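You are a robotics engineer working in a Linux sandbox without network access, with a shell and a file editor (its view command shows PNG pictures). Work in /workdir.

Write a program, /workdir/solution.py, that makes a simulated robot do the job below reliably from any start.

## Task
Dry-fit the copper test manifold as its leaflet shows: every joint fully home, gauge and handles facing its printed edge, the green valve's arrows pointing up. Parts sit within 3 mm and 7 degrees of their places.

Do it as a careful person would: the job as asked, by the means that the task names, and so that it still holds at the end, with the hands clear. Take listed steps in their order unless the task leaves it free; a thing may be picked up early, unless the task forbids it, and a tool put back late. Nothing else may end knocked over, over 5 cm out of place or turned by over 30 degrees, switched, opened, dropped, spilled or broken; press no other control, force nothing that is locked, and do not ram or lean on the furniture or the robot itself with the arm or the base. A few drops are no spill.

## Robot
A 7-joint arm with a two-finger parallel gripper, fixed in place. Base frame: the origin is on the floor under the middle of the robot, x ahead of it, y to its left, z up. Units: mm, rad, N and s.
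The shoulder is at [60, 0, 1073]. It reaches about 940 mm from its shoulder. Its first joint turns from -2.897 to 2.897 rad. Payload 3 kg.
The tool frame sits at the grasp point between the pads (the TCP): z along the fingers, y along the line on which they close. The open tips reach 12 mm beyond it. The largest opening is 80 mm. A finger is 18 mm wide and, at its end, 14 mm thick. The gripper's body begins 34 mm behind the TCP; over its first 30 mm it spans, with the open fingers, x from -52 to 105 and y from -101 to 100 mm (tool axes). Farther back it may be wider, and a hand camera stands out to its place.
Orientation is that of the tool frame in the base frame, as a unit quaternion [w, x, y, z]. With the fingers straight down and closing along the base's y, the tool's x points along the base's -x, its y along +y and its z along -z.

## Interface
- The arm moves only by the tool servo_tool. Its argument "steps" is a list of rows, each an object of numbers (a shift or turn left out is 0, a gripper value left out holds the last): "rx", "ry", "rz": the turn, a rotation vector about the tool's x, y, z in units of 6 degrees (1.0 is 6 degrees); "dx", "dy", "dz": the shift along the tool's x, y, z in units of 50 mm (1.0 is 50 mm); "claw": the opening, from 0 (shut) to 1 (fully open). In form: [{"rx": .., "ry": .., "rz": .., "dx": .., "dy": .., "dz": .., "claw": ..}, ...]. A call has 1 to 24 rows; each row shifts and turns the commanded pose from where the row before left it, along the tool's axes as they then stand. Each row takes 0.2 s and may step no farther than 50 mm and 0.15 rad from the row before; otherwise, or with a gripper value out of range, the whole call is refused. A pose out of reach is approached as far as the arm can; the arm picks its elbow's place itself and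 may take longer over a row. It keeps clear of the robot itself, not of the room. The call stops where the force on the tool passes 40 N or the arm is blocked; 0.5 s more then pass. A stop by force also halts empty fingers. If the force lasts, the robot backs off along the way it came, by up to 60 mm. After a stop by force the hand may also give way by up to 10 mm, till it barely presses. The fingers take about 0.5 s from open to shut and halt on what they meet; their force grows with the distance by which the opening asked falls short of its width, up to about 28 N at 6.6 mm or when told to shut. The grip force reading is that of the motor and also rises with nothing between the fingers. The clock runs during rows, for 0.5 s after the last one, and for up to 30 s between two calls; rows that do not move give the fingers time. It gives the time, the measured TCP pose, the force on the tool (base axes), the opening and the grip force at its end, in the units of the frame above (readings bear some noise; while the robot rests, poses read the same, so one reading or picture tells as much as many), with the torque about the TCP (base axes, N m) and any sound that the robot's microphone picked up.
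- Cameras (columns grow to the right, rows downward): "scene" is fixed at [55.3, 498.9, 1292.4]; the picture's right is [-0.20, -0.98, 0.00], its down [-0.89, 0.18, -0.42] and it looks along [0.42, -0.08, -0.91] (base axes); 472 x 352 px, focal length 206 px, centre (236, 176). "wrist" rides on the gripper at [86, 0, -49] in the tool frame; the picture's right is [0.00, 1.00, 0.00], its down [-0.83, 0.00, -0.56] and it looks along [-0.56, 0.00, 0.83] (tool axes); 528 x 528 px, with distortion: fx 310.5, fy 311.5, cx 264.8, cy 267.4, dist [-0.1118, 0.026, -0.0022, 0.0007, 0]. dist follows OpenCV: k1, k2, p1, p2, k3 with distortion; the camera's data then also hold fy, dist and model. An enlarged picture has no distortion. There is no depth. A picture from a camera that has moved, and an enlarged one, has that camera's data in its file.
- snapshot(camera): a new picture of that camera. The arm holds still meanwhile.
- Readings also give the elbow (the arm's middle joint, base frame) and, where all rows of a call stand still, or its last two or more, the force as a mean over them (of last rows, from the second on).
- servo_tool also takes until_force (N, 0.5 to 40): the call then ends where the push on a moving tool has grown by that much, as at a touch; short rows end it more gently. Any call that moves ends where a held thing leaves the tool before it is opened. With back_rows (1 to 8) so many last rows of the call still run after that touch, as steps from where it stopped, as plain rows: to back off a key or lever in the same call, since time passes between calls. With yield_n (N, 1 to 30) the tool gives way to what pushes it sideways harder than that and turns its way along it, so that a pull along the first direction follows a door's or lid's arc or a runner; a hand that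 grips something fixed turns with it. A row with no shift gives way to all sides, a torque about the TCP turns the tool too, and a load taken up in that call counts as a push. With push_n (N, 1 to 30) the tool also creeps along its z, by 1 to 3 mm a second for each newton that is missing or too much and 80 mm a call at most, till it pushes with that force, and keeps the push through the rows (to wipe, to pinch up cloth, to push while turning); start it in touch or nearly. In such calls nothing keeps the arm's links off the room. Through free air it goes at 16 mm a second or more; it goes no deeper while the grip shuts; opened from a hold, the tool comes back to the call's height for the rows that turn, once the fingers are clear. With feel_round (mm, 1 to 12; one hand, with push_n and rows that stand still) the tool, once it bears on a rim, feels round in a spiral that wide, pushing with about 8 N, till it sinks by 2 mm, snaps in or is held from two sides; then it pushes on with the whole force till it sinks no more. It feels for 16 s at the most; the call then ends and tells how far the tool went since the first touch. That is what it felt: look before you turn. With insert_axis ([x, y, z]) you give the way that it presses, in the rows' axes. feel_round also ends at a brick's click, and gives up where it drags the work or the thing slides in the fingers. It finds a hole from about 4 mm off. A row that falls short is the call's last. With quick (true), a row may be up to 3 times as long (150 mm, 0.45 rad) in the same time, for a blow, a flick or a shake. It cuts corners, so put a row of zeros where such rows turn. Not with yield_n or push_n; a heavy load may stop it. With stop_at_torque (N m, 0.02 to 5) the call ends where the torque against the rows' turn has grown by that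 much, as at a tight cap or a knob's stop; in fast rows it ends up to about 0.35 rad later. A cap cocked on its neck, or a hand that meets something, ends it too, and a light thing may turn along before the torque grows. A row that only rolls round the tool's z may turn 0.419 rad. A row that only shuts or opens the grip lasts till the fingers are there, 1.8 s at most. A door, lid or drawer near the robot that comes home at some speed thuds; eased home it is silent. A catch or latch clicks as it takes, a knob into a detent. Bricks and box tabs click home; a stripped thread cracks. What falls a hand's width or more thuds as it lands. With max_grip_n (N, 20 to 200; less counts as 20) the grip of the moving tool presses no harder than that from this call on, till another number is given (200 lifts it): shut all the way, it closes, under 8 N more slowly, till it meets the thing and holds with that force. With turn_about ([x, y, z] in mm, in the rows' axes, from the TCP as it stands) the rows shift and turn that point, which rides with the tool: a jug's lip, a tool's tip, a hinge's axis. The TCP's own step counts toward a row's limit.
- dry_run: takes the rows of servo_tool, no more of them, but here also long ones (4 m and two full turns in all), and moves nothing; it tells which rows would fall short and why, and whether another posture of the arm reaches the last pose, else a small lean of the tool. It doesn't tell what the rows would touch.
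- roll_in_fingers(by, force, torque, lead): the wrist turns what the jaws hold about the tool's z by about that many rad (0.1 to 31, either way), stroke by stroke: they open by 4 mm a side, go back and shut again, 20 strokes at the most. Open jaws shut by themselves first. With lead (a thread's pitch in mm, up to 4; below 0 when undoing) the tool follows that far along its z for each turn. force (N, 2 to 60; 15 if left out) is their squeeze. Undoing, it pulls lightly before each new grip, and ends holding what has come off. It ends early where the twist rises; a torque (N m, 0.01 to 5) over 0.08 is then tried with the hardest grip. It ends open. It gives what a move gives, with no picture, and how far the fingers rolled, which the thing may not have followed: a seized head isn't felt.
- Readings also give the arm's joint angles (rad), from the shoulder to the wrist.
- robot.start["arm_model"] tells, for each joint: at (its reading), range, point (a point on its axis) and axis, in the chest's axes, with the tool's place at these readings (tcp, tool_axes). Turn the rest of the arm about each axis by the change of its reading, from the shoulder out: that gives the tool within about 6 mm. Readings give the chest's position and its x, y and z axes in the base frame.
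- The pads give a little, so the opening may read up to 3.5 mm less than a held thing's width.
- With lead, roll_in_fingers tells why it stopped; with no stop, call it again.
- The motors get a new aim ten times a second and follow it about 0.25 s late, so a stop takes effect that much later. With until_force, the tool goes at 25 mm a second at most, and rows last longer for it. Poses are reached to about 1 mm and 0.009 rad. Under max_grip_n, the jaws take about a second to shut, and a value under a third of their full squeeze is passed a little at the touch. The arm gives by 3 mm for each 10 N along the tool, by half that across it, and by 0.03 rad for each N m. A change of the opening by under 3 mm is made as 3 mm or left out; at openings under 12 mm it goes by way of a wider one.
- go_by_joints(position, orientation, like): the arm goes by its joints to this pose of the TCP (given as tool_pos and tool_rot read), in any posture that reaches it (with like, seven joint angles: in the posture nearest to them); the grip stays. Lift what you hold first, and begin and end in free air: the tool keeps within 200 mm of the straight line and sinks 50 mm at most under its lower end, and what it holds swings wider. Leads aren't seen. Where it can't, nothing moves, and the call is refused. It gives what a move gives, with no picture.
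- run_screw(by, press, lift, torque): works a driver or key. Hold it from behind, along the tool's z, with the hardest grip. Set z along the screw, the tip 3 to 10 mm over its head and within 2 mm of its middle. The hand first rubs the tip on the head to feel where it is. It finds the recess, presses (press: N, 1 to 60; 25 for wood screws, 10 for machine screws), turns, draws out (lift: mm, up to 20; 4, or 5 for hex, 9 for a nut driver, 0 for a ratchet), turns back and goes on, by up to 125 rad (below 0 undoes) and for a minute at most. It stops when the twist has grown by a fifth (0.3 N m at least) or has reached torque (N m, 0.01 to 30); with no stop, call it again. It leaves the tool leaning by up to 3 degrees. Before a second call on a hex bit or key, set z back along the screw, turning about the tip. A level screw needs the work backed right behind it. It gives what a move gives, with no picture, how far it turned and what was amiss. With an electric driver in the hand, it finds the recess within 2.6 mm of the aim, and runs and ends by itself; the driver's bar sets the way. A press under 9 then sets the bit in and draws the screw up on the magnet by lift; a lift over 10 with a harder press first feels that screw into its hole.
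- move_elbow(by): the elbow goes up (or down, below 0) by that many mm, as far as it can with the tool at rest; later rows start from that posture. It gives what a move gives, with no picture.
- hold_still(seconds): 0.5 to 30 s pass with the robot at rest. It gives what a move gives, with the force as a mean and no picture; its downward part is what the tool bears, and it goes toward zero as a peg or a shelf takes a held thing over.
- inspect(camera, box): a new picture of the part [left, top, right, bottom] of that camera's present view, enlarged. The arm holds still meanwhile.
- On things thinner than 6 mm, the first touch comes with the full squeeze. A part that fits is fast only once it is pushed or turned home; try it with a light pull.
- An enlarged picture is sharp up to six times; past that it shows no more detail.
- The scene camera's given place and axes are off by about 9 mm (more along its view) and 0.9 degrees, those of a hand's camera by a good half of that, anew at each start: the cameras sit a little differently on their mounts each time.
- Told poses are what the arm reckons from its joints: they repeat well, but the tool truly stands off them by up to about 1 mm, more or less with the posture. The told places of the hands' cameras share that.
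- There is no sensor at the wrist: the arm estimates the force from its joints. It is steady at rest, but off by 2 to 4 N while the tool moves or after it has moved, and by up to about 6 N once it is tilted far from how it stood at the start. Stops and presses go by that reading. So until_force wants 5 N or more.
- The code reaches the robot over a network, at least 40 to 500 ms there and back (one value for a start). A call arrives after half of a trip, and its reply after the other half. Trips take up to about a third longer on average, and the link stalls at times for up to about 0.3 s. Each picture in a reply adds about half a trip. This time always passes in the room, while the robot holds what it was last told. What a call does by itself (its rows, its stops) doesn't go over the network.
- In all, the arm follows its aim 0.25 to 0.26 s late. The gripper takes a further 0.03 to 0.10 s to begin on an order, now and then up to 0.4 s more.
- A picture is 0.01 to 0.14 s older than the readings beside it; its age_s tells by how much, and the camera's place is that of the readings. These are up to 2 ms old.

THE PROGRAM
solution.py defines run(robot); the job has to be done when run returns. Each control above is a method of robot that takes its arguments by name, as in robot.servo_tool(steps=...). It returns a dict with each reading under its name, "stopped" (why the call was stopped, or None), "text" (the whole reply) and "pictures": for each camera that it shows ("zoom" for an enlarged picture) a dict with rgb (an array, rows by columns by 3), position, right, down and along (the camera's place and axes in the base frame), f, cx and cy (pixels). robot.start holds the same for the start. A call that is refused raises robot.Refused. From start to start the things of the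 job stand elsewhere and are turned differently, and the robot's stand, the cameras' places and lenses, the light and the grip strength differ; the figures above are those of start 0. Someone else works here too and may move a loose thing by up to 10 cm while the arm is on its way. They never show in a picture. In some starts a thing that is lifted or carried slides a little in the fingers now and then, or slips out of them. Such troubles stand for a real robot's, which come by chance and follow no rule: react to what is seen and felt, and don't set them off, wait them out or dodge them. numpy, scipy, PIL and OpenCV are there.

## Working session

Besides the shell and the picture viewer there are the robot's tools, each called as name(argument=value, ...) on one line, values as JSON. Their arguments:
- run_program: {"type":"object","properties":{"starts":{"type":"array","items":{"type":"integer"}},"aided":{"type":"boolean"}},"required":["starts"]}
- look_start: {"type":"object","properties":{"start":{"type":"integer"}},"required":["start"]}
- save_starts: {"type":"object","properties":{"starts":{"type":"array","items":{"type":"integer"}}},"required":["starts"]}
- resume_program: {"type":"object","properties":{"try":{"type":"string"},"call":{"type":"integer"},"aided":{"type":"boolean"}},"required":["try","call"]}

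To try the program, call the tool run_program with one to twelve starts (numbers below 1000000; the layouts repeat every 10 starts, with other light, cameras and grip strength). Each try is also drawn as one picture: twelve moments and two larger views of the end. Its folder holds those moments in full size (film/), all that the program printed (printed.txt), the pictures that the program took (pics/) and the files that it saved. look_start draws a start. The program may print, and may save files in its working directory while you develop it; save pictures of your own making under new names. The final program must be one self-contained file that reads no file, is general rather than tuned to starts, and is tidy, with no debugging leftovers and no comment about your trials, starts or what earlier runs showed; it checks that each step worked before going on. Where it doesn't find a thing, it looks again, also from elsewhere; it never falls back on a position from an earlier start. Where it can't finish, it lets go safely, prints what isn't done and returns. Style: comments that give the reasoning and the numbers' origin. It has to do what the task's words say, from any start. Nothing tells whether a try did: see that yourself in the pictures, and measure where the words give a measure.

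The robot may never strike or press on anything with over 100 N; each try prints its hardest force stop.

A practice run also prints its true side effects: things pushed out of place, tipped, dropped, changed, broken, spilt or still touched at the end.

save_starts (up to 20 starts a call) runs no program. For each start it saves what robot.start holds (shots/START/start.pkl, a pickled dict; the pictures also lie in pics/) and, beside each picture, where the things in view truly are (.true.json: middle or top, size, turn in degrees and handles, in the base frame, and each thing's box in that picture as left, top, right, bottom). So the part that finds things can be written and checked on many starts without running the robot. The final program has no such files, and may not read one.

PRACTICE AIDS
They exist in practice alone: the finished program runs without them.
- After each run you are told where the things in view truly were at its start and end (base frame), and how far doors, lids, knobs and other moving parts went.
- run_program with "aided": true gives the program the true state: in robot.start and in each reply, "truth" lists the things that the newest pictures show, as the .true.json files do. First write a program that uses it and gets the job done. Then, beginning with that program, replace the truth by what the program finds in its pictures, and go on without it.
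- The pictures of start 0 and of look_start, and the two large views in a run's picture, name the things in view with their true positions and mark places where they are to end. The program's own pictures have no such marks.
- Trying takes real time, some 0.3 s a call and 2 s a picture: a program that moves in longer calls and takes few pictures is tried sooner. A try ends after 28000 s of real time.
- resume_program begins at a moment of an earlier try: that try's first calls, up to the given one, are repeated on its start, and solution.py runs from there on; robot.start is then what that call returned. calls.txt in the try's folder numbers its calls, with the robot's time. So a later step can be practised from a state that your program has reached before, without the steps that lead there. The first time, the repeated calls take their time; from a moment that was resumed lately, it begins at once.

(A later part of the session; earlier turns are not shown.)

View /workdir/view/scenes0.png

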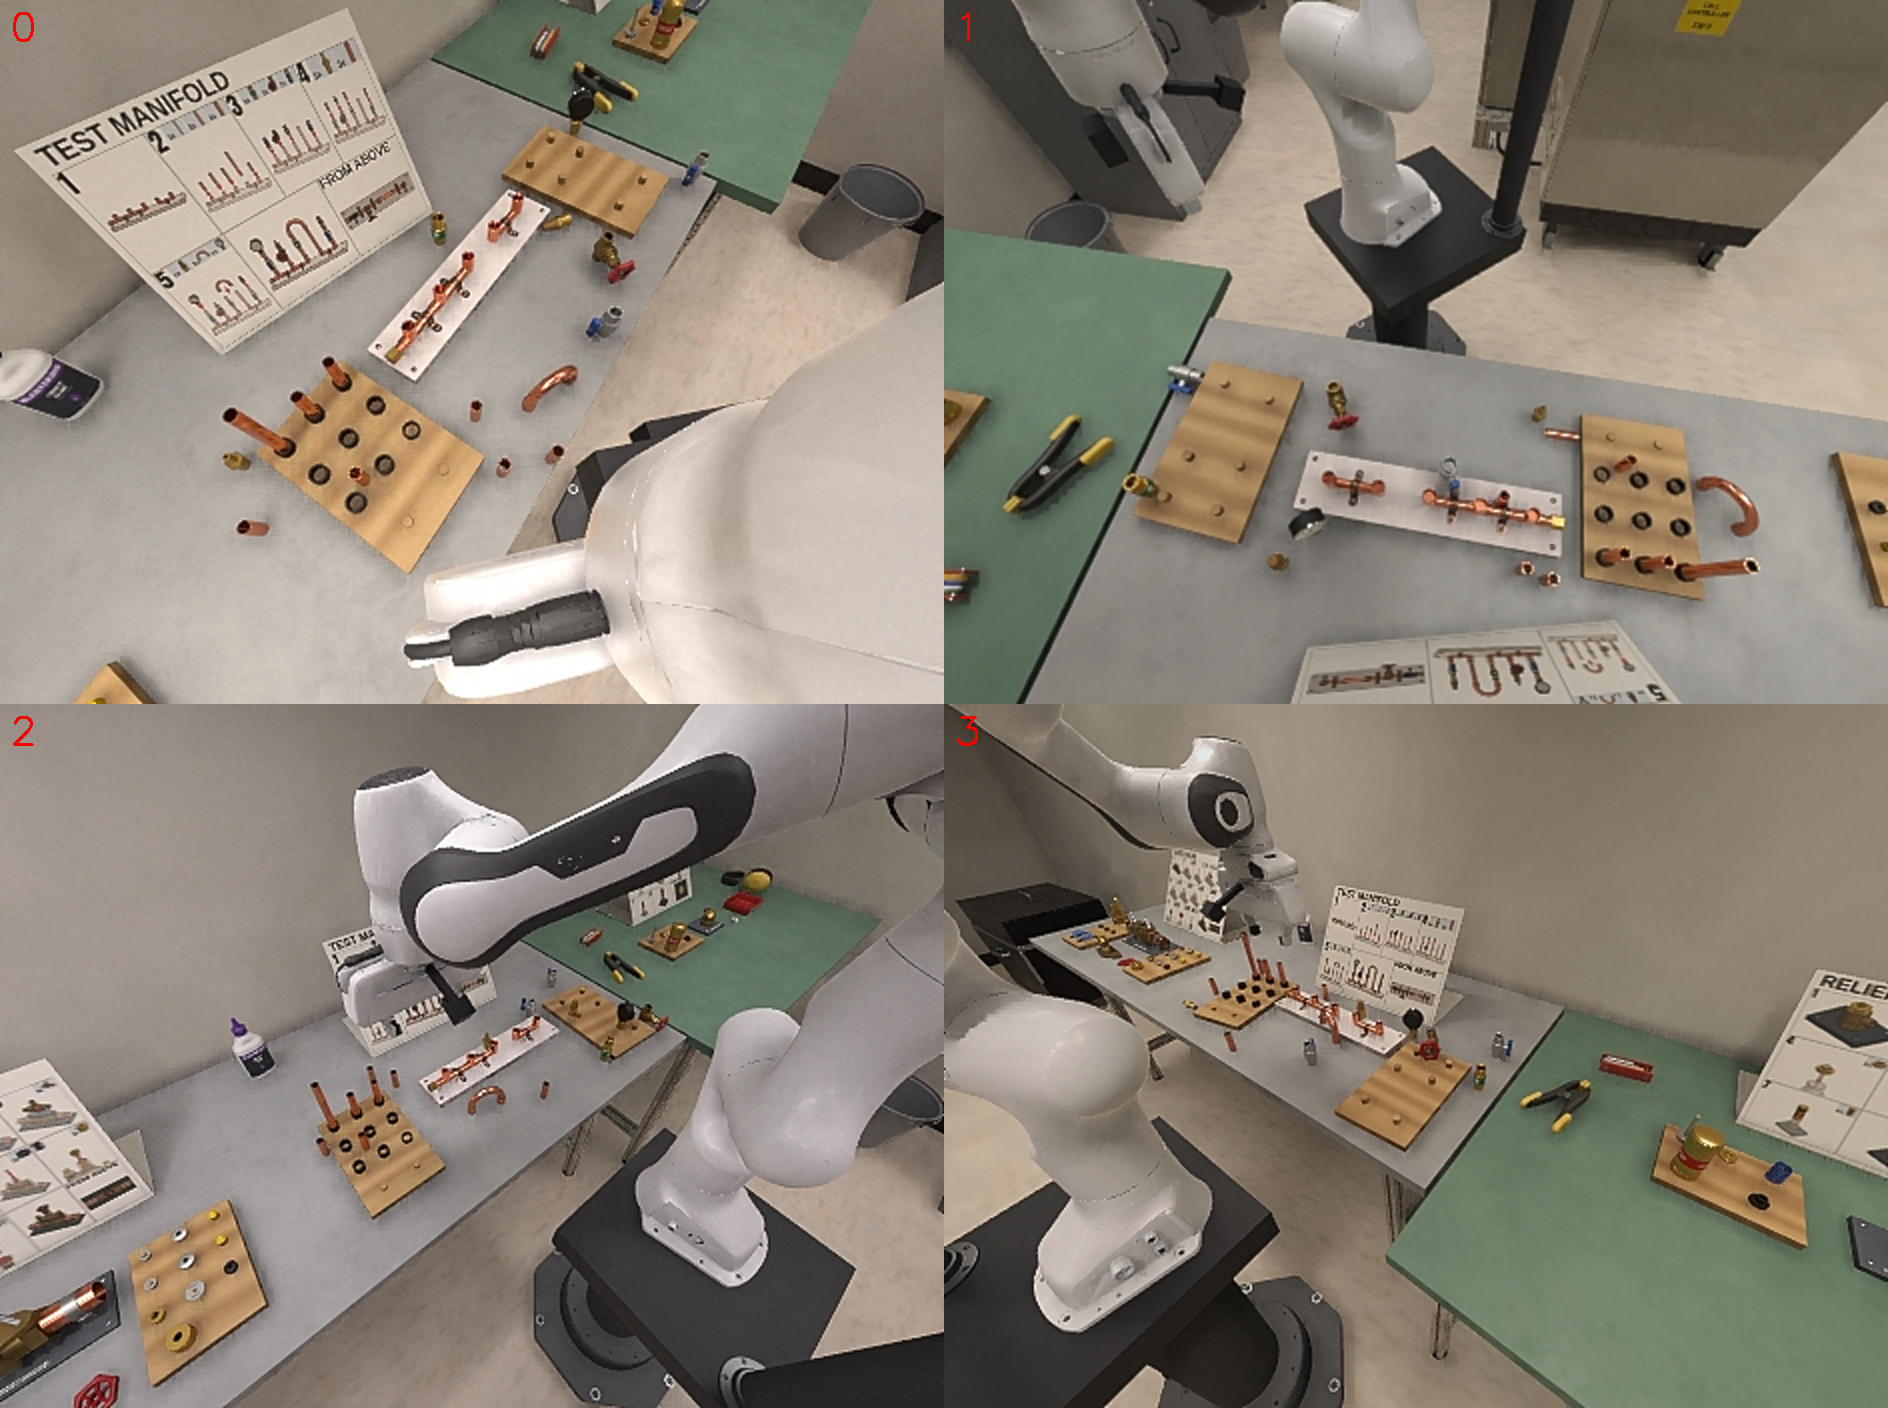

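View /workdir/view/scenes1.png

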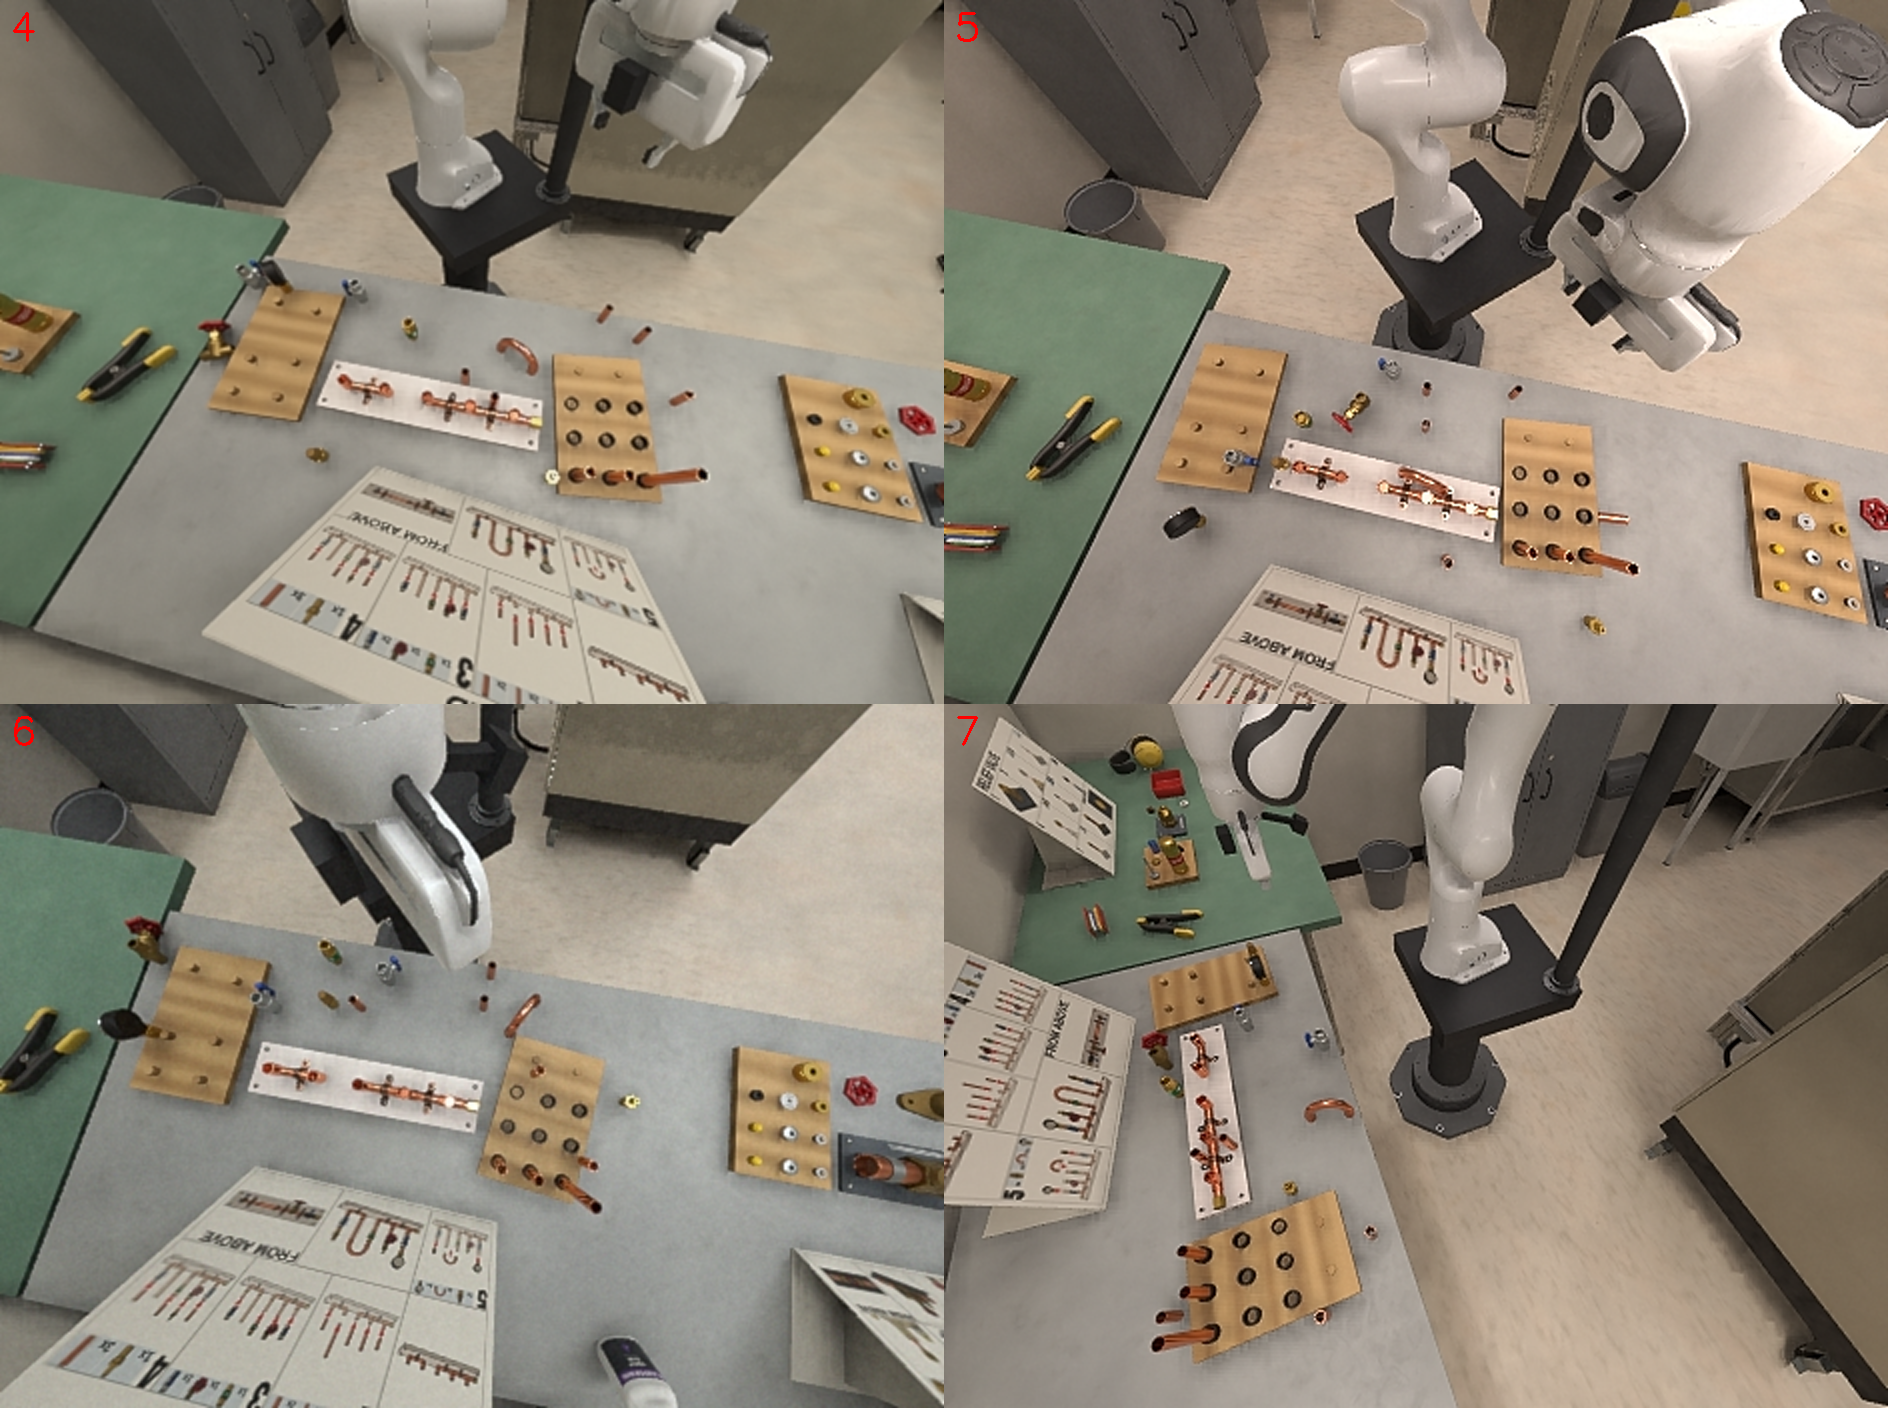

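View /workdir/view/scenes2.png

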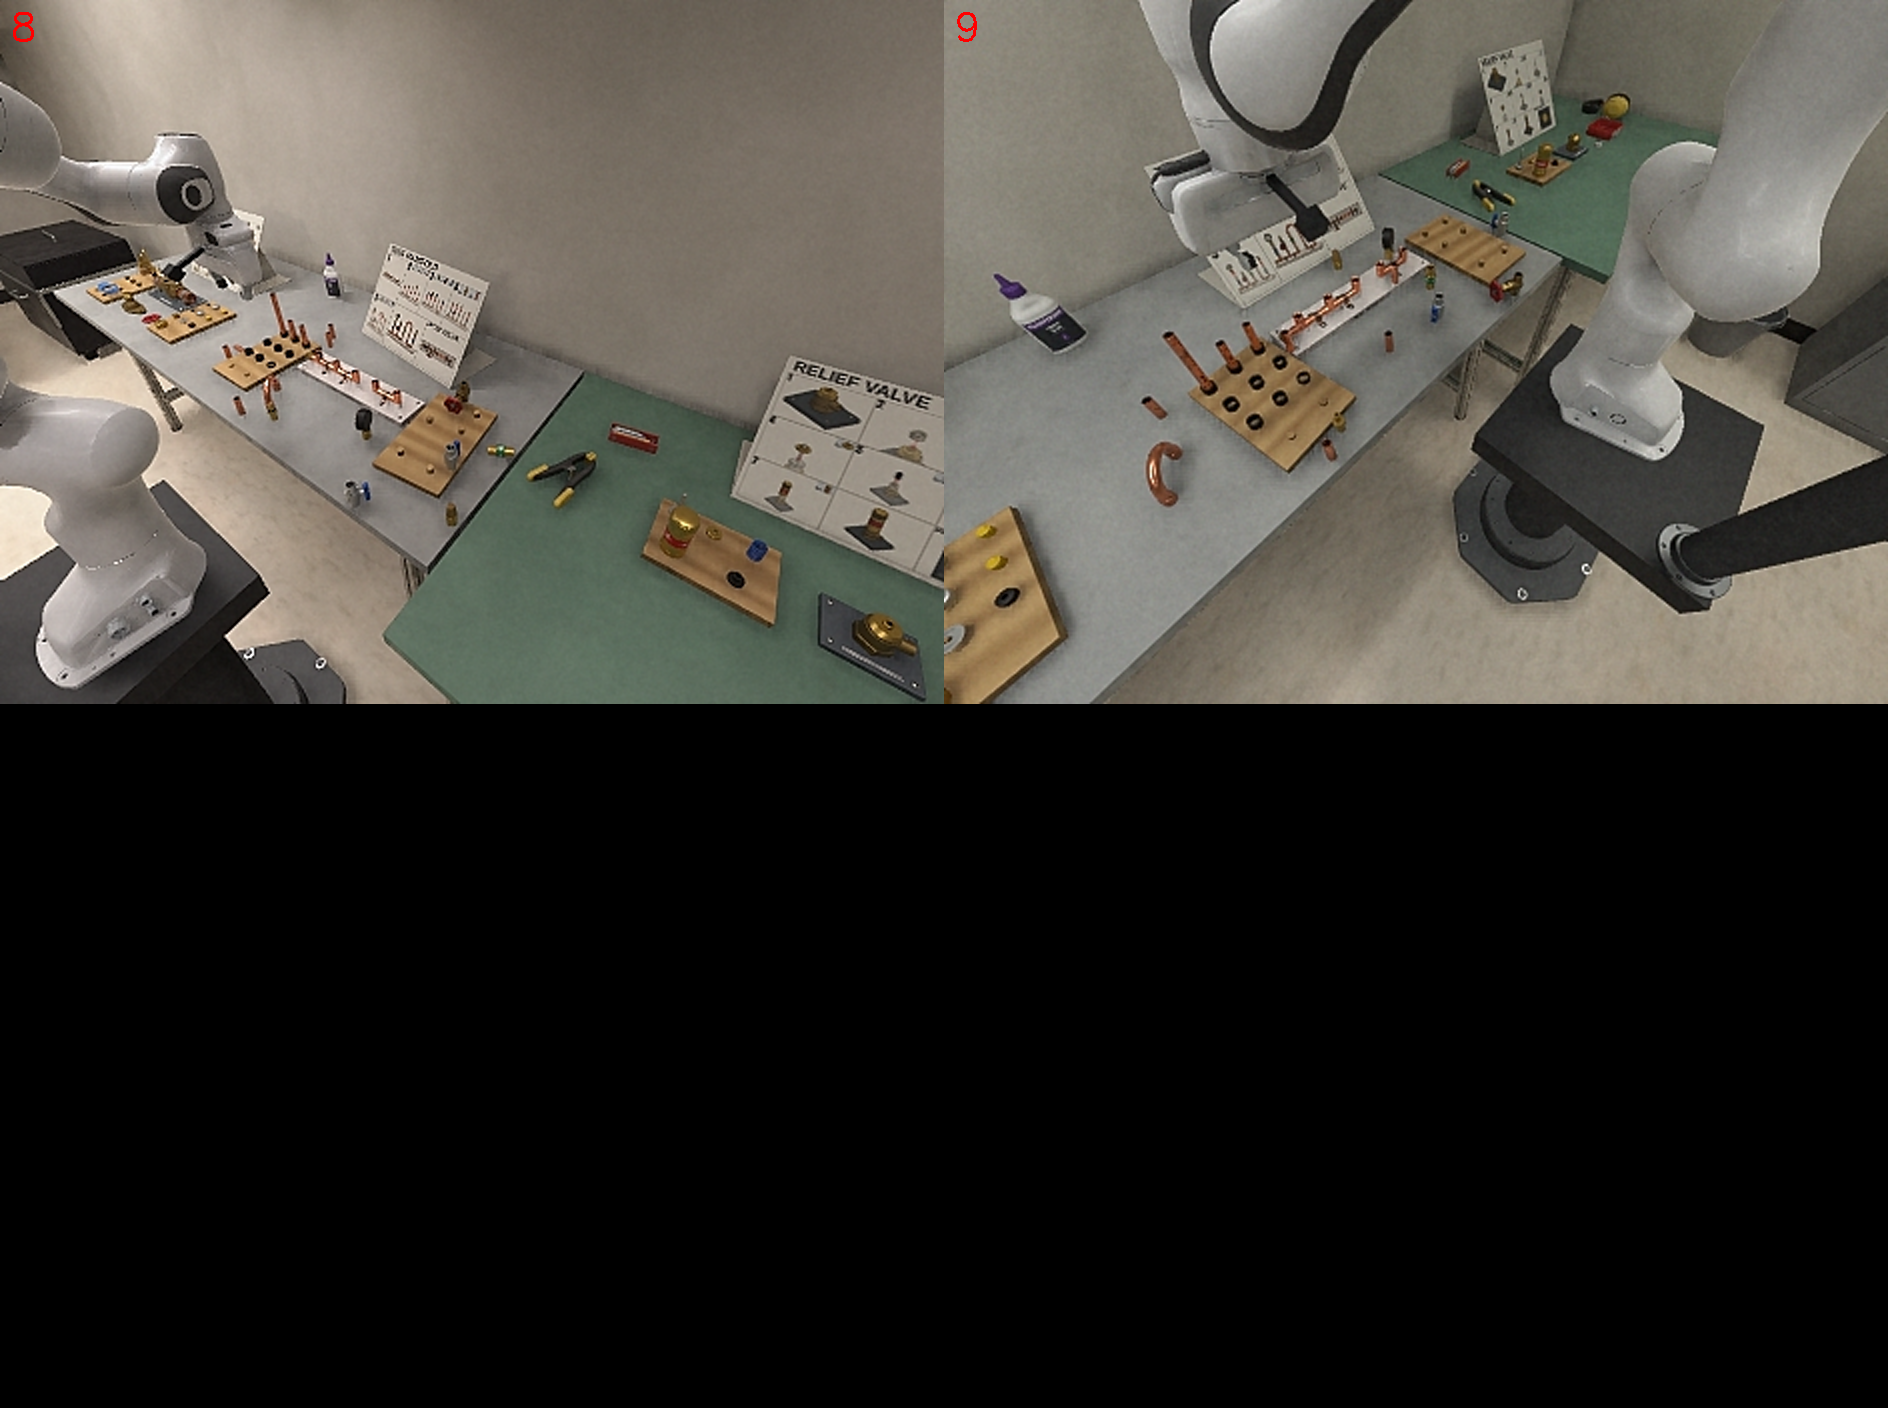

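```bash
cd /workdir; cat > dev/xlib.py <<'E'
import numpy as np, time, pickle, json
from scipy.spatial.transform import Rotation as Rot
import cv2
def q2R(q): return Rot.from_quat([q[1],q[2],q[3],q[0]]).as_matrix()
def R2q(R):
    x,y,z,w=Rot.from_matrix(R).as_quat(); return [float(w),float(x),float(y),float(z)]
def Rz(a): return Rot.from_rotvec([0,0,a]).as_matrix()
def down(yaw,tilt=0.0):
    "yaw: direction of the tool's -x (where the camera looks); tilt>0 turns the fingers toward that direction"
    return Rz(yaw)@Rot.from_rotvec([0,-tilt,0]).as_matrix()@np.diag([-1.,1,-1])
class A:
    def __init__(s,robot):
        s.r=robot; s.last=robot.start
    @property
    def p(s): return np.array(s.last['tool_pos'],float)
    @property
    def R(s): return q2R(s.last['tool_rot'])
    def rows(s,p,R,step=45.,rstep=0.14,claw=None):
        p0,R0=s.p,s.R
        rv=Rot.from_matrix(R0.T@R).as_rotvec()
        n=int(max(1,np.ceil(np.linalg.norm(p-p0)/step),np.ceil(np.linalg.norm(rv)/rstep)))
        out=[];Rc=R0
        for i in range(n):
            d=Rc.T@(p-p0)/n/50; r=rv/n/np.radians(6)
            row=dict(dx=d[0],dy=d[1],dz=d[2],rx=r[0],ry=r[1],rz=r[2])
            if claw is not None: row['claw']=claw
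            out.append({k:float(v) for k,v in row.items()})
            Rc=Rc@Rot.from_rotvec(rv/n).as_matrix()
        return out
    def go(s,p,R=None,step=45.,claw=None,**kw):
        R=s.R if R is None else R
        p=np.array(p,float)
        rows=s.rows(p,R,step,claw=claw)
        for i in range(0,len(rows),24):
            s.last=s.r.servo_tool(steps=rows[i:i+24],**kw)
            if s.last['stopped']: print('STOP',s.last['stopped']);break
        print('go',np.round(p,1),'err',np.round(s.p-p,2),np.round(Rot.from_matrix(R.T@s.R).as_rotvec(),4),'F',s.last['force'],'t',s.last['t'])
        return s.last
E
cat > dev/x1.py <<'E'
def run(robot):
    a=A(robot)
    print(robot.start['truth'])
    t=time.time()
    r=a.go([520,200,1000],down(0,0.3))
    print(r.keys(), r['text'], time.time()-t)
    r=robot.snapshot(camera='wrist'); print(r['text'], r.get('truth'))
    r=a.go([640,200,1000],down(0,0.45))
    r=robot.snapshot(camera='wrist')
    r=robot.inspect(camera='wrist',box=[130,130,400,400]);print(r['text'],{k:v for k,v in r['pictures']['zoom'].items() if k!='rgb'},r['pictures']['zoom']['rgb'].shape)
    r=a.go([500,150,950],down(0,-0.2))
    r=robot.snapshot(camera='wrist')
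E
cat dev/xlib.py dev/x1.py > solution.py
```

```text
(no output)
```

run_program(starts=[2], aided=true)

```text
start 2: the program ran to its end; ended at 9 s after 7 calls; force stops 0; side effects: none; picture: runs/003_start2/film.png
truly, at the start (base frame, mm): short copper riser middle [392.0, 9.0, 755.0], turned -14.0 degrees; blue ball cock middle [632.0, -172.0, 760.0], turned 94.0 degrees; short copper riser middle [686.0, 300.0, 755.0], turned -128.0 degrees; manifold gauge middle [420.0, -317.0, 788.0], turned -22.0 degrees; medium copper riser middle [606.0, 325.0, 785.0], turned -90.0 degrees; wheel valve middle [383.0, -408.0, 757.0], turned -88.0 degrees; hose tail middle [588.0, 20.0, 774.0], turned -98.0 degrees; medium copper riser middle [606.0, 380.0, 785.0], turned -90.0 degrees; check valve middle [381.0, -203.0, 759.0], turned -118.0 degrees; short copper riser middle [573.0, 473.0, 755.0], turned -72.0 degrees; return bend middle [455.0, 132.0, 763.0], turned -106.0 degrees; long copper riser middle [607.0, 435.0, 821.0], turned -90.0 degrees; short copper riser middle [640.0, 263.0, 755.0], turned -31.0 degrees; blue ball cock middle [692.0, -332.0, 760.0], turned 57.0 degrees; short copper riser middle [520.0, 403.0, 773.0], turned 77.0 degrees; air silencer middle [539.0, -257.0, 773.0], turned 93.0 degrees
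truly, at the end (base frame, mm): short copper riser middle [392.0, 9.0, 755.0], turned -14.0 degrees; blue ball cock middle [632.0, -172.0, 760.0], turned 94.0 degrees; short copper riser middle [686.0, 300.0, 755.0], turned -128.0 degrees; manifold gauge middle [420.0, -317.0, 788.0], turned -22.0 degrees; medium copper riser middle [606.0, 325.0, 785.0], turned -90.0 degrees; wheel valve middle [383.0, -408.0, 757.0], turned -88.0 degrees; hose tail middle [588.0, 20.0, 774.0], turned -98.0 degrees; medium copper riser middle [606.0, 380.0, 785.0], turned -90.0 degrees; check valve middle [381.0, -203.0, 759.0], turned -118.0 degrees; short copper riser middle [573.0, 473.0, 755.0], turned -72.0 degrees; return bend middle [455.0, 132.0, 763.0], turned -106.0 degrees; long copper riser middle [607.0, 435.0, 821.0], turned -90.0 degrees; short copper riser middle [640.0, 263.0, 755.0], turned -31.0 degrees; blue ball cock middle [692.0, -332.0, 760.0], turned 57.0 degrees; short copper riser middle [520.0, 403.0, 773.0], turned 77.0 degrees; air silencer middle [539.0, -257.0, 773.0], turned 93.0 degrees
t copper riser', 'centre': [686.0, 300.0, 755.0], 'size': [16.0, 16.0, 50.0], 'yaw': -128.0, 'tilt': 0, 'foot_top_z': [730.0, 780.0]}, {'name': 'manifold gauge', 'centre': [420.0, -317.0, 788.0], 'size': [50.0, 22.0, 80.0], 'yaw': -22.0, 'tilt': 0, 'foot_top_z': [748.0, 828.0]}, {'name': 'medium copper riser', 'centre': [606.0, 325.0, 785.0], 'size': [16.0, 16.0, 75.0], 'yaw': -90.0, 'tilt': 0, 'foot_top_z': [748.0, 823.0]}, {'name': 'wheel valve', 'centre': [383.0, -408.0, 757.0], 'size': [51.0, 73.0, 56.0], 'yaw': -88.0, 'tilt': 3, 'foot_top_z': [727.0, 787.0]}, {'name': 'hose tail', 'centre': [588.0, 20.0, 774.0], 'size': [23.0, 20.0, 50.0], 'yaw': -98.0, 'tilt':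 0, 'foot_top_z': [749.0, 799.0]}, {'name': 'medium copper riser', 'centre': [606.0, 380.0, 785.0], 'size': [16.0, 16.0, 75.0], 'yaw': -90.0, 'tilt': 0, 'foot_top_z': [748.0, 823.0]}, {'name': 'check valve', 'centre': [381.0, -203.0, 759.0], 'size': [26.0, 26.0, 58.0], 'yaw': -118.0, 'tilt': 0, 'foot_top_z': [730.0, 788.0]}, {'name': 'short copper riser', 'centre': [573.0, 473.0, 755.0], 'size': [16.0, 16.0, 50.0], 'yaw': -72.0, 'tilt': 0, 'foot_top_z': [730.0, 780.0]}, {'name': 'return bend', 'centre': [455.0, 132.0, 763.0], 'size': [95.0, 20.0, 66.0], 'yaw': -106.0, 'tilt': 0, 'foot_top_z': [730.0, 796.0]}, {'name': 'long copper riser', 'centre': [607.0, 435.0, 821.0], 'size': [16.0, 16.0, 147.0], 'yaw': -90.0, 'tilt': 0, 'foot_top_z': [748.0, 895.0]}, {'name': 'short copper riser', 'centre': [640.0, 263.0, 755.0], 'size': [16.0, 16.0, 50.0], 'yaw': -31.0, 'tilt': 0, 'foot_top_z': [730.0, 780.0]}, {'name': 'blue ball cock', 'centre': [692.0, -332.0, 760.0], 'size': [28.0, 46.0, 60.0], 'yaw': 57.0, 'tilt': 0, 'foot_top_z': [730.0, 790.0]}, {'name': 'short copper riser', 'centre': [520.0, 403.0, 773.0], 'size': [16.0, 16.0, 50.0], 'yaw': 77.0, 'tilt': 0, 'foot_top_z': [748.0, 798.0]}, {'name': 'air silencer', 'centre': [539.0, -257.0, 773.0], 'size': [25.0, 22.0, 51.0], 'yaw': 93.0, 'tilt': 0, 'foot_top_z': [748.0, 799.0]}]
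go [ 640.  200. 1000.] err [ 0.1 -1.  -0.4] [ 0.0052 -0.004   0.005 ] F [-0.5, 0.3, 0.5] t 4.1
1.87 times; it has an f, cx and cy of its own {'position': array([ 541.7,  200. , 1005. ]), 'right': array([ 0.0035,  1.    , -0.003 ]), 'down': array([0.4953, 0.0009, 0.8687]), 'along': array([ 0.8687, -0.0045, -0.4953]), 'f': 581.1, 'cx': 263.8, 'cy': 267.5, 'age_s': 0.035} (528, 528, 3)
go [500. 150. 950.] err [-0.8  0.8  1.1] [-0.0014 -0.0096 -0.0062] F [-0.6, -0.6, -1.7] t 7.6
```

```bash
cd /workdir; ls -R runs/003_start2; cat runs/003_start2/calls.txt; cut -c1-900 runs/003_start2/printed.txt
```

```text
runs/003_start2:
calls.txt
film
film.png
pics
printed.txt
solution.py

runs/003_start2/film:
00_0s.png
01_0s.png
02_0s.png
03_5s.png
04_5s.png
05_5s.png
06_5s.png
07_5s.png
08_5s.png
09_9s.png
10_9s.png
11_9s.png

runs/003_start2/pics:
000_scene.json
000_scene.png
000_wrist.json
000_wrist.png
002_wrist.json
002_wrist.png
004_wrist.json
004_wrist.png
005_zoom.json
005_zoom.png
008_wrist.json
008_wrist.png
1 1.6 s servo_tool
2 2.1 s snapshot
3 4.1 s servo_tool
4 4.6 s snapshot
5 5.4 s inspect
6 7.6 s servo_tool
7 8.1 s snapshot
[{'name': 'short copper riser', 'centre': [392.0, 9.0, 755.0], 'size': [16.0, 16.0, 50.0], 'yaw': -14.0, 'tilt': 0, 'foot_top_z': [730.0, 780.0]}, {'name': 'blue ball cock', 'centre': [632.0, -172.0, 760.0], 'size': [28.0, 46.0, 60.0], 'yaw': 94.0, 'tilt': 0, 'foot_top_z': [730.0, 790.0]}, {'name': 'short copper riser', 'centre': [686.0, 300.0, 755.0], 'size': [16.0, 16.0, 50.0], 'yaw': -128.0, 'tilt': 0, 'foot_top_z': [730.0, 780.0]}, {'name': 'manifold gauge', 'centre': [420.0, -317.0, 788.0], 'size': [50.0, 22.0, 80.0], 'yaw': -22.0, 'tilt': 0, 'foot_top_z': [748.0, 828.0]}, {'name': 'medium copper riser', 'centre': [606.0, 325.0, 785.0], 'size':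 [16.0, 16.0, 75.0], 'yaw': -90.0, 'tilt': 0, 'foot_top_z': [748.0, 823.0]}, {'name': 'wheel valve', 'centre': [383.0, -408.0, 757.0], 'size': [51.0, 73.0, 56.0], 'yaw': -88.0, 'tilt': 3, 'foot_top_z': [727.0, 787.0]}, {'name': 'hose tail', 'c
go [ 520.  200. 1000.] err [-0.3  0.1  0.9] [-0.0026  0.0049 -0.0037] F [-1.3, 0.6, -0.5] t 1.6
dict_keys(['stopped', 'text', 't', 'tool_pos', 'tool_rot', 'force', 'wrist_torque', 'grip_width', 'grip_force', 'joint angles', 'elbow', "joints allow a turn about the tool's z of", 'chest position', 'chest axes', 'truth', 'pictures']) t: 1.6
tool_pos: [519.7, 200.1, 1000.9]
tool_rot: [0.147, -0.002, 0.989, 0.001]
force: [-1.3, 0.6, -0.5]
wrist_torque: [-0.02, -0.05, 0.05]
grip_width: 79.9
grip_force: 0.1
joint angles: [0.463, -0.141, -0.042, 2.517, -0.255, 0.508, 0.625]
elbow: [95.0, 12.8, 1397.1]
joints allow a turn about the tool's z of: [1.396, -4.363]
chest position: [0.0, -0.1, 1073.0]
chest axes: [[1.0, 0.0, 0.0], [0.0, 1.0, 0.0001], [0.0, -0.0001, 1.0]] 0.38907575607299805
taken [{'name': 'short copper riser', 'centre': [392.0, 9.0, 755.0], 'size': [16.0, 16.0, 50.0], 'yaw': -14.0, 'tilt': 0, 'foot_top_z': [730.0, 780.0]}, {'name': 'blue ball cock', 'centre': [632.0, -172.0, 760.0], 'size': [28.0, 46.0, 60.0], 'yaw': 94.0, 'tilt': 0, 'foot_top_z': [730.0, 790.0]}, {'name': 'short copper riser', 'centre': [686.0, 300.0, 755.0], 'size': [16.0, 16.0, 50.0], 'yaw': -128.0, 'tilt': 0, 'foot_top_z': [730.0, 780.0]}, {'name': 'manifold gauge', 'centre': [420.0, -317.0, 788.0], 'size': [50.0, 22.0, 80.0], 'yaw': -22.0, 'tilt': 0, 'foot_top_z': [748.0, 828.0]}, {'name': 'medium copper riser', 'centre': [606.0, 325.0, 785.0], 'size': [16.0, 16.0, 75.0], 'yaw': -90.0, 'tilt': 0, 'foot_top_z': [748.0, 823.0]}, {'name': 'wheel valve', 'centre':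 [383.0, -408.0, 757.0], 'size': [51.0, 73.0, 56.0], 'yaw': -88.0, 'tilt': 3, 'foot_top_z': [727.0, 787.0]}, {'name': 'hose tai
go [ 640.  200. 1000.] err [ 0.1 -1.  -0.4] [ 0.0052 -0.004   0.005 ] F [-0.5, 0.3, 0.5] t 4.1
1.87 times; it has an f, cx and cy of its own {'position': array([ 541.7,  200. , 1005. ]), 'right': array([ 0.0035,  1.    , -0.003 ]), 'down': array([0.4953, 0.0009, 0.8687]), 'along': array([ 0.8687, -0.0045, -0.4953]), 'f': 581.1, 'cx': 263.8, 'cy': 267.5, 'age_s': 0.035} (528, 528, 3)
go [500. 150. 950.] err [-0.8  0.8  1.1] [-0.0014 -0.0096 -0.0062] F [-0.6, -0.6, -1.7] t 7.6
```

View /workdir/runs/003_start2/film.png

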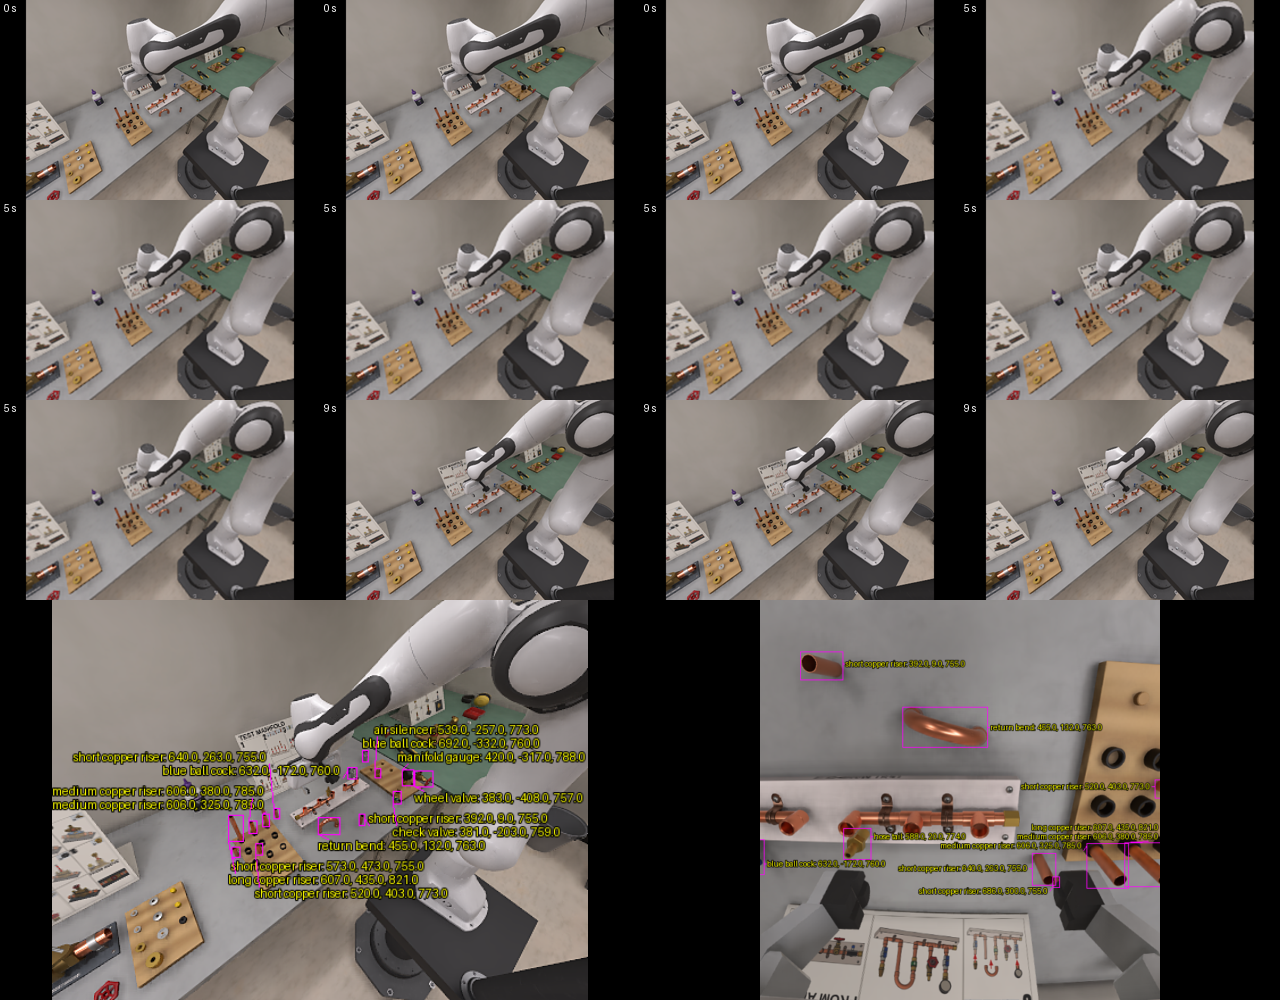

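```bash
cd /workdir; python3 -c "
import cv2,numpy as np
a=[cv2.imread('runs/003_start2/pics/'+n+'.png')[::-1,::-1] for n in ['002_wrist','004_wrist','005_zoom','008_wrist']]
cv2.imwrite('view/a.png',cv2.resize(np.vstack([np.hstack(a[:2]),np.hstack(a[2:])]),None,fx=1.5,fy=1.5,interpolation=cv2.INTER_CUBIC))"
```

```text
(no output)
```

View /workdir/view/a.png

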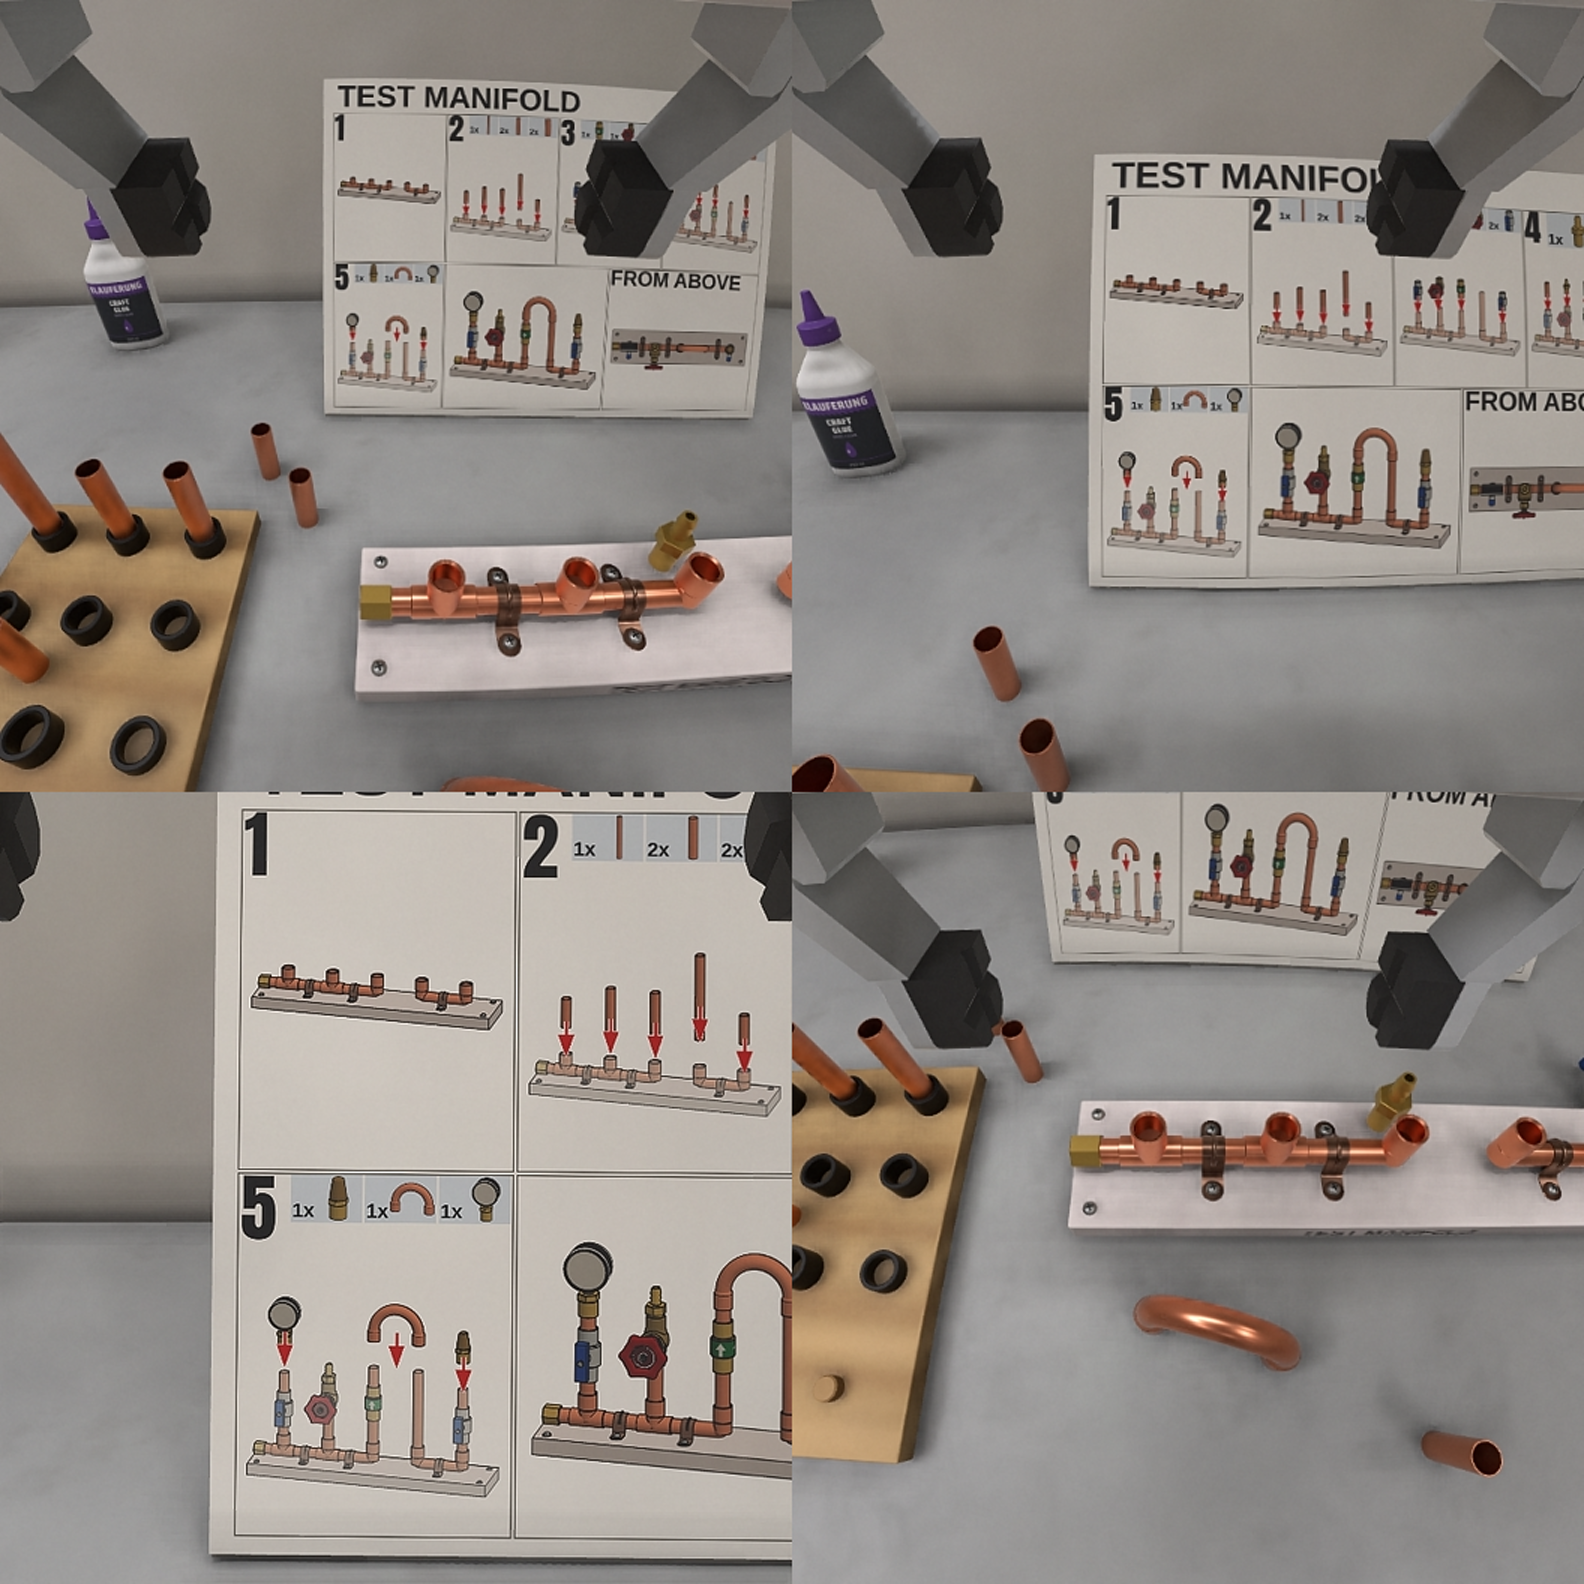

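```bash
cd /workdir; cat >> dev/xlib.py <<'E'
CAMP=np.array([86.,0,-49]); CAMA=np.array([-0.5627,0,0.8266])
def proj(pic,P):
    P=np.atleast_2d(P)-pic['position']
    z=P@pic['along']; x=P@pic['right']/z; y=P@pic['down']/z
    if 'dist' in pic:
        k1,k2,p1,p2,k3=pic['dist']; r2=x*x+y*y; g=1+k1*r2+k2*r2*r2+k3*r2**3
        x,y=x*g+2*p1*x*y+p2*(r2+2*x*x),y*g+p1*(r2+2*y*y)+2*p2*x*y
    return np.stack([pic['cx']+pic['f']*x,pic['cy']+pic.get('fy',pic['f'])*y],1)
def lookat(a,P,yaw,elev,dist):
    "camera looks at P along azimuth yaw, elev below the horizon"
    tilt=(np.pi/2-elev)-np.arctan2(0.5627,0.8266)
    R=down(yaw,tilt)
    cam=np.array(P)-dist*(R@CAMA)
    return cam-R@CAMP,R
def zoom(a,pic,P,size):
    u=proj(pic,P)[0]; h=size/2*pic['f']/((np.array(P)-pic['position'])@pic['along'])
    box=[int(u[0]-h),int(u[1]-h),int(u[0]+h),int(u[1]+h)]
    return a.r.inspect(camera='wrist',box=box)
E
cat > dev/x1.py <<'E'
def run(robot):
    a=A(robot)
    a.go([660,60,1000],down(0,0.55))
    r=robot.snapshot(camera='wrist')
    for b in [[100,130,230,260],[200,130,330,260],[300,130,430,260],[100,230,230,360],[200,230,330,360],[300,230,430,360]]:
        r=robot.inspect(camera='wrist',box=b)
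    th={}
    for t in robot.start['truth']: th.setdefault(t['name'],t)
    for n,yaw in [('hose tail',0),('air silencer',-0.4),('blue ball cock',0.3),('blue ball cock',-1.0),('check valve',-0.5),('manifold gauge',-0.5),('manifold gauge',-1.6),('wheel valve',-0.3),('wheel valve',-1.57),('return bend',0.0)]:
        P=np.array(th[n]['centre'])
        p,R=lookat(a,P,yaw,0.45,260)
        a.go([a.p[0],a.p[1],980])
        a.go([p[0],p[1],980],R)
        a.go(p,R)
        pic=robot.snapshot(camera='wrist')['pictures']['wrist']
        zoom(a,pic,P,110)
E
cat dev/xlib.py dev/x1.py > solution.py
```

```text
(no output)
```

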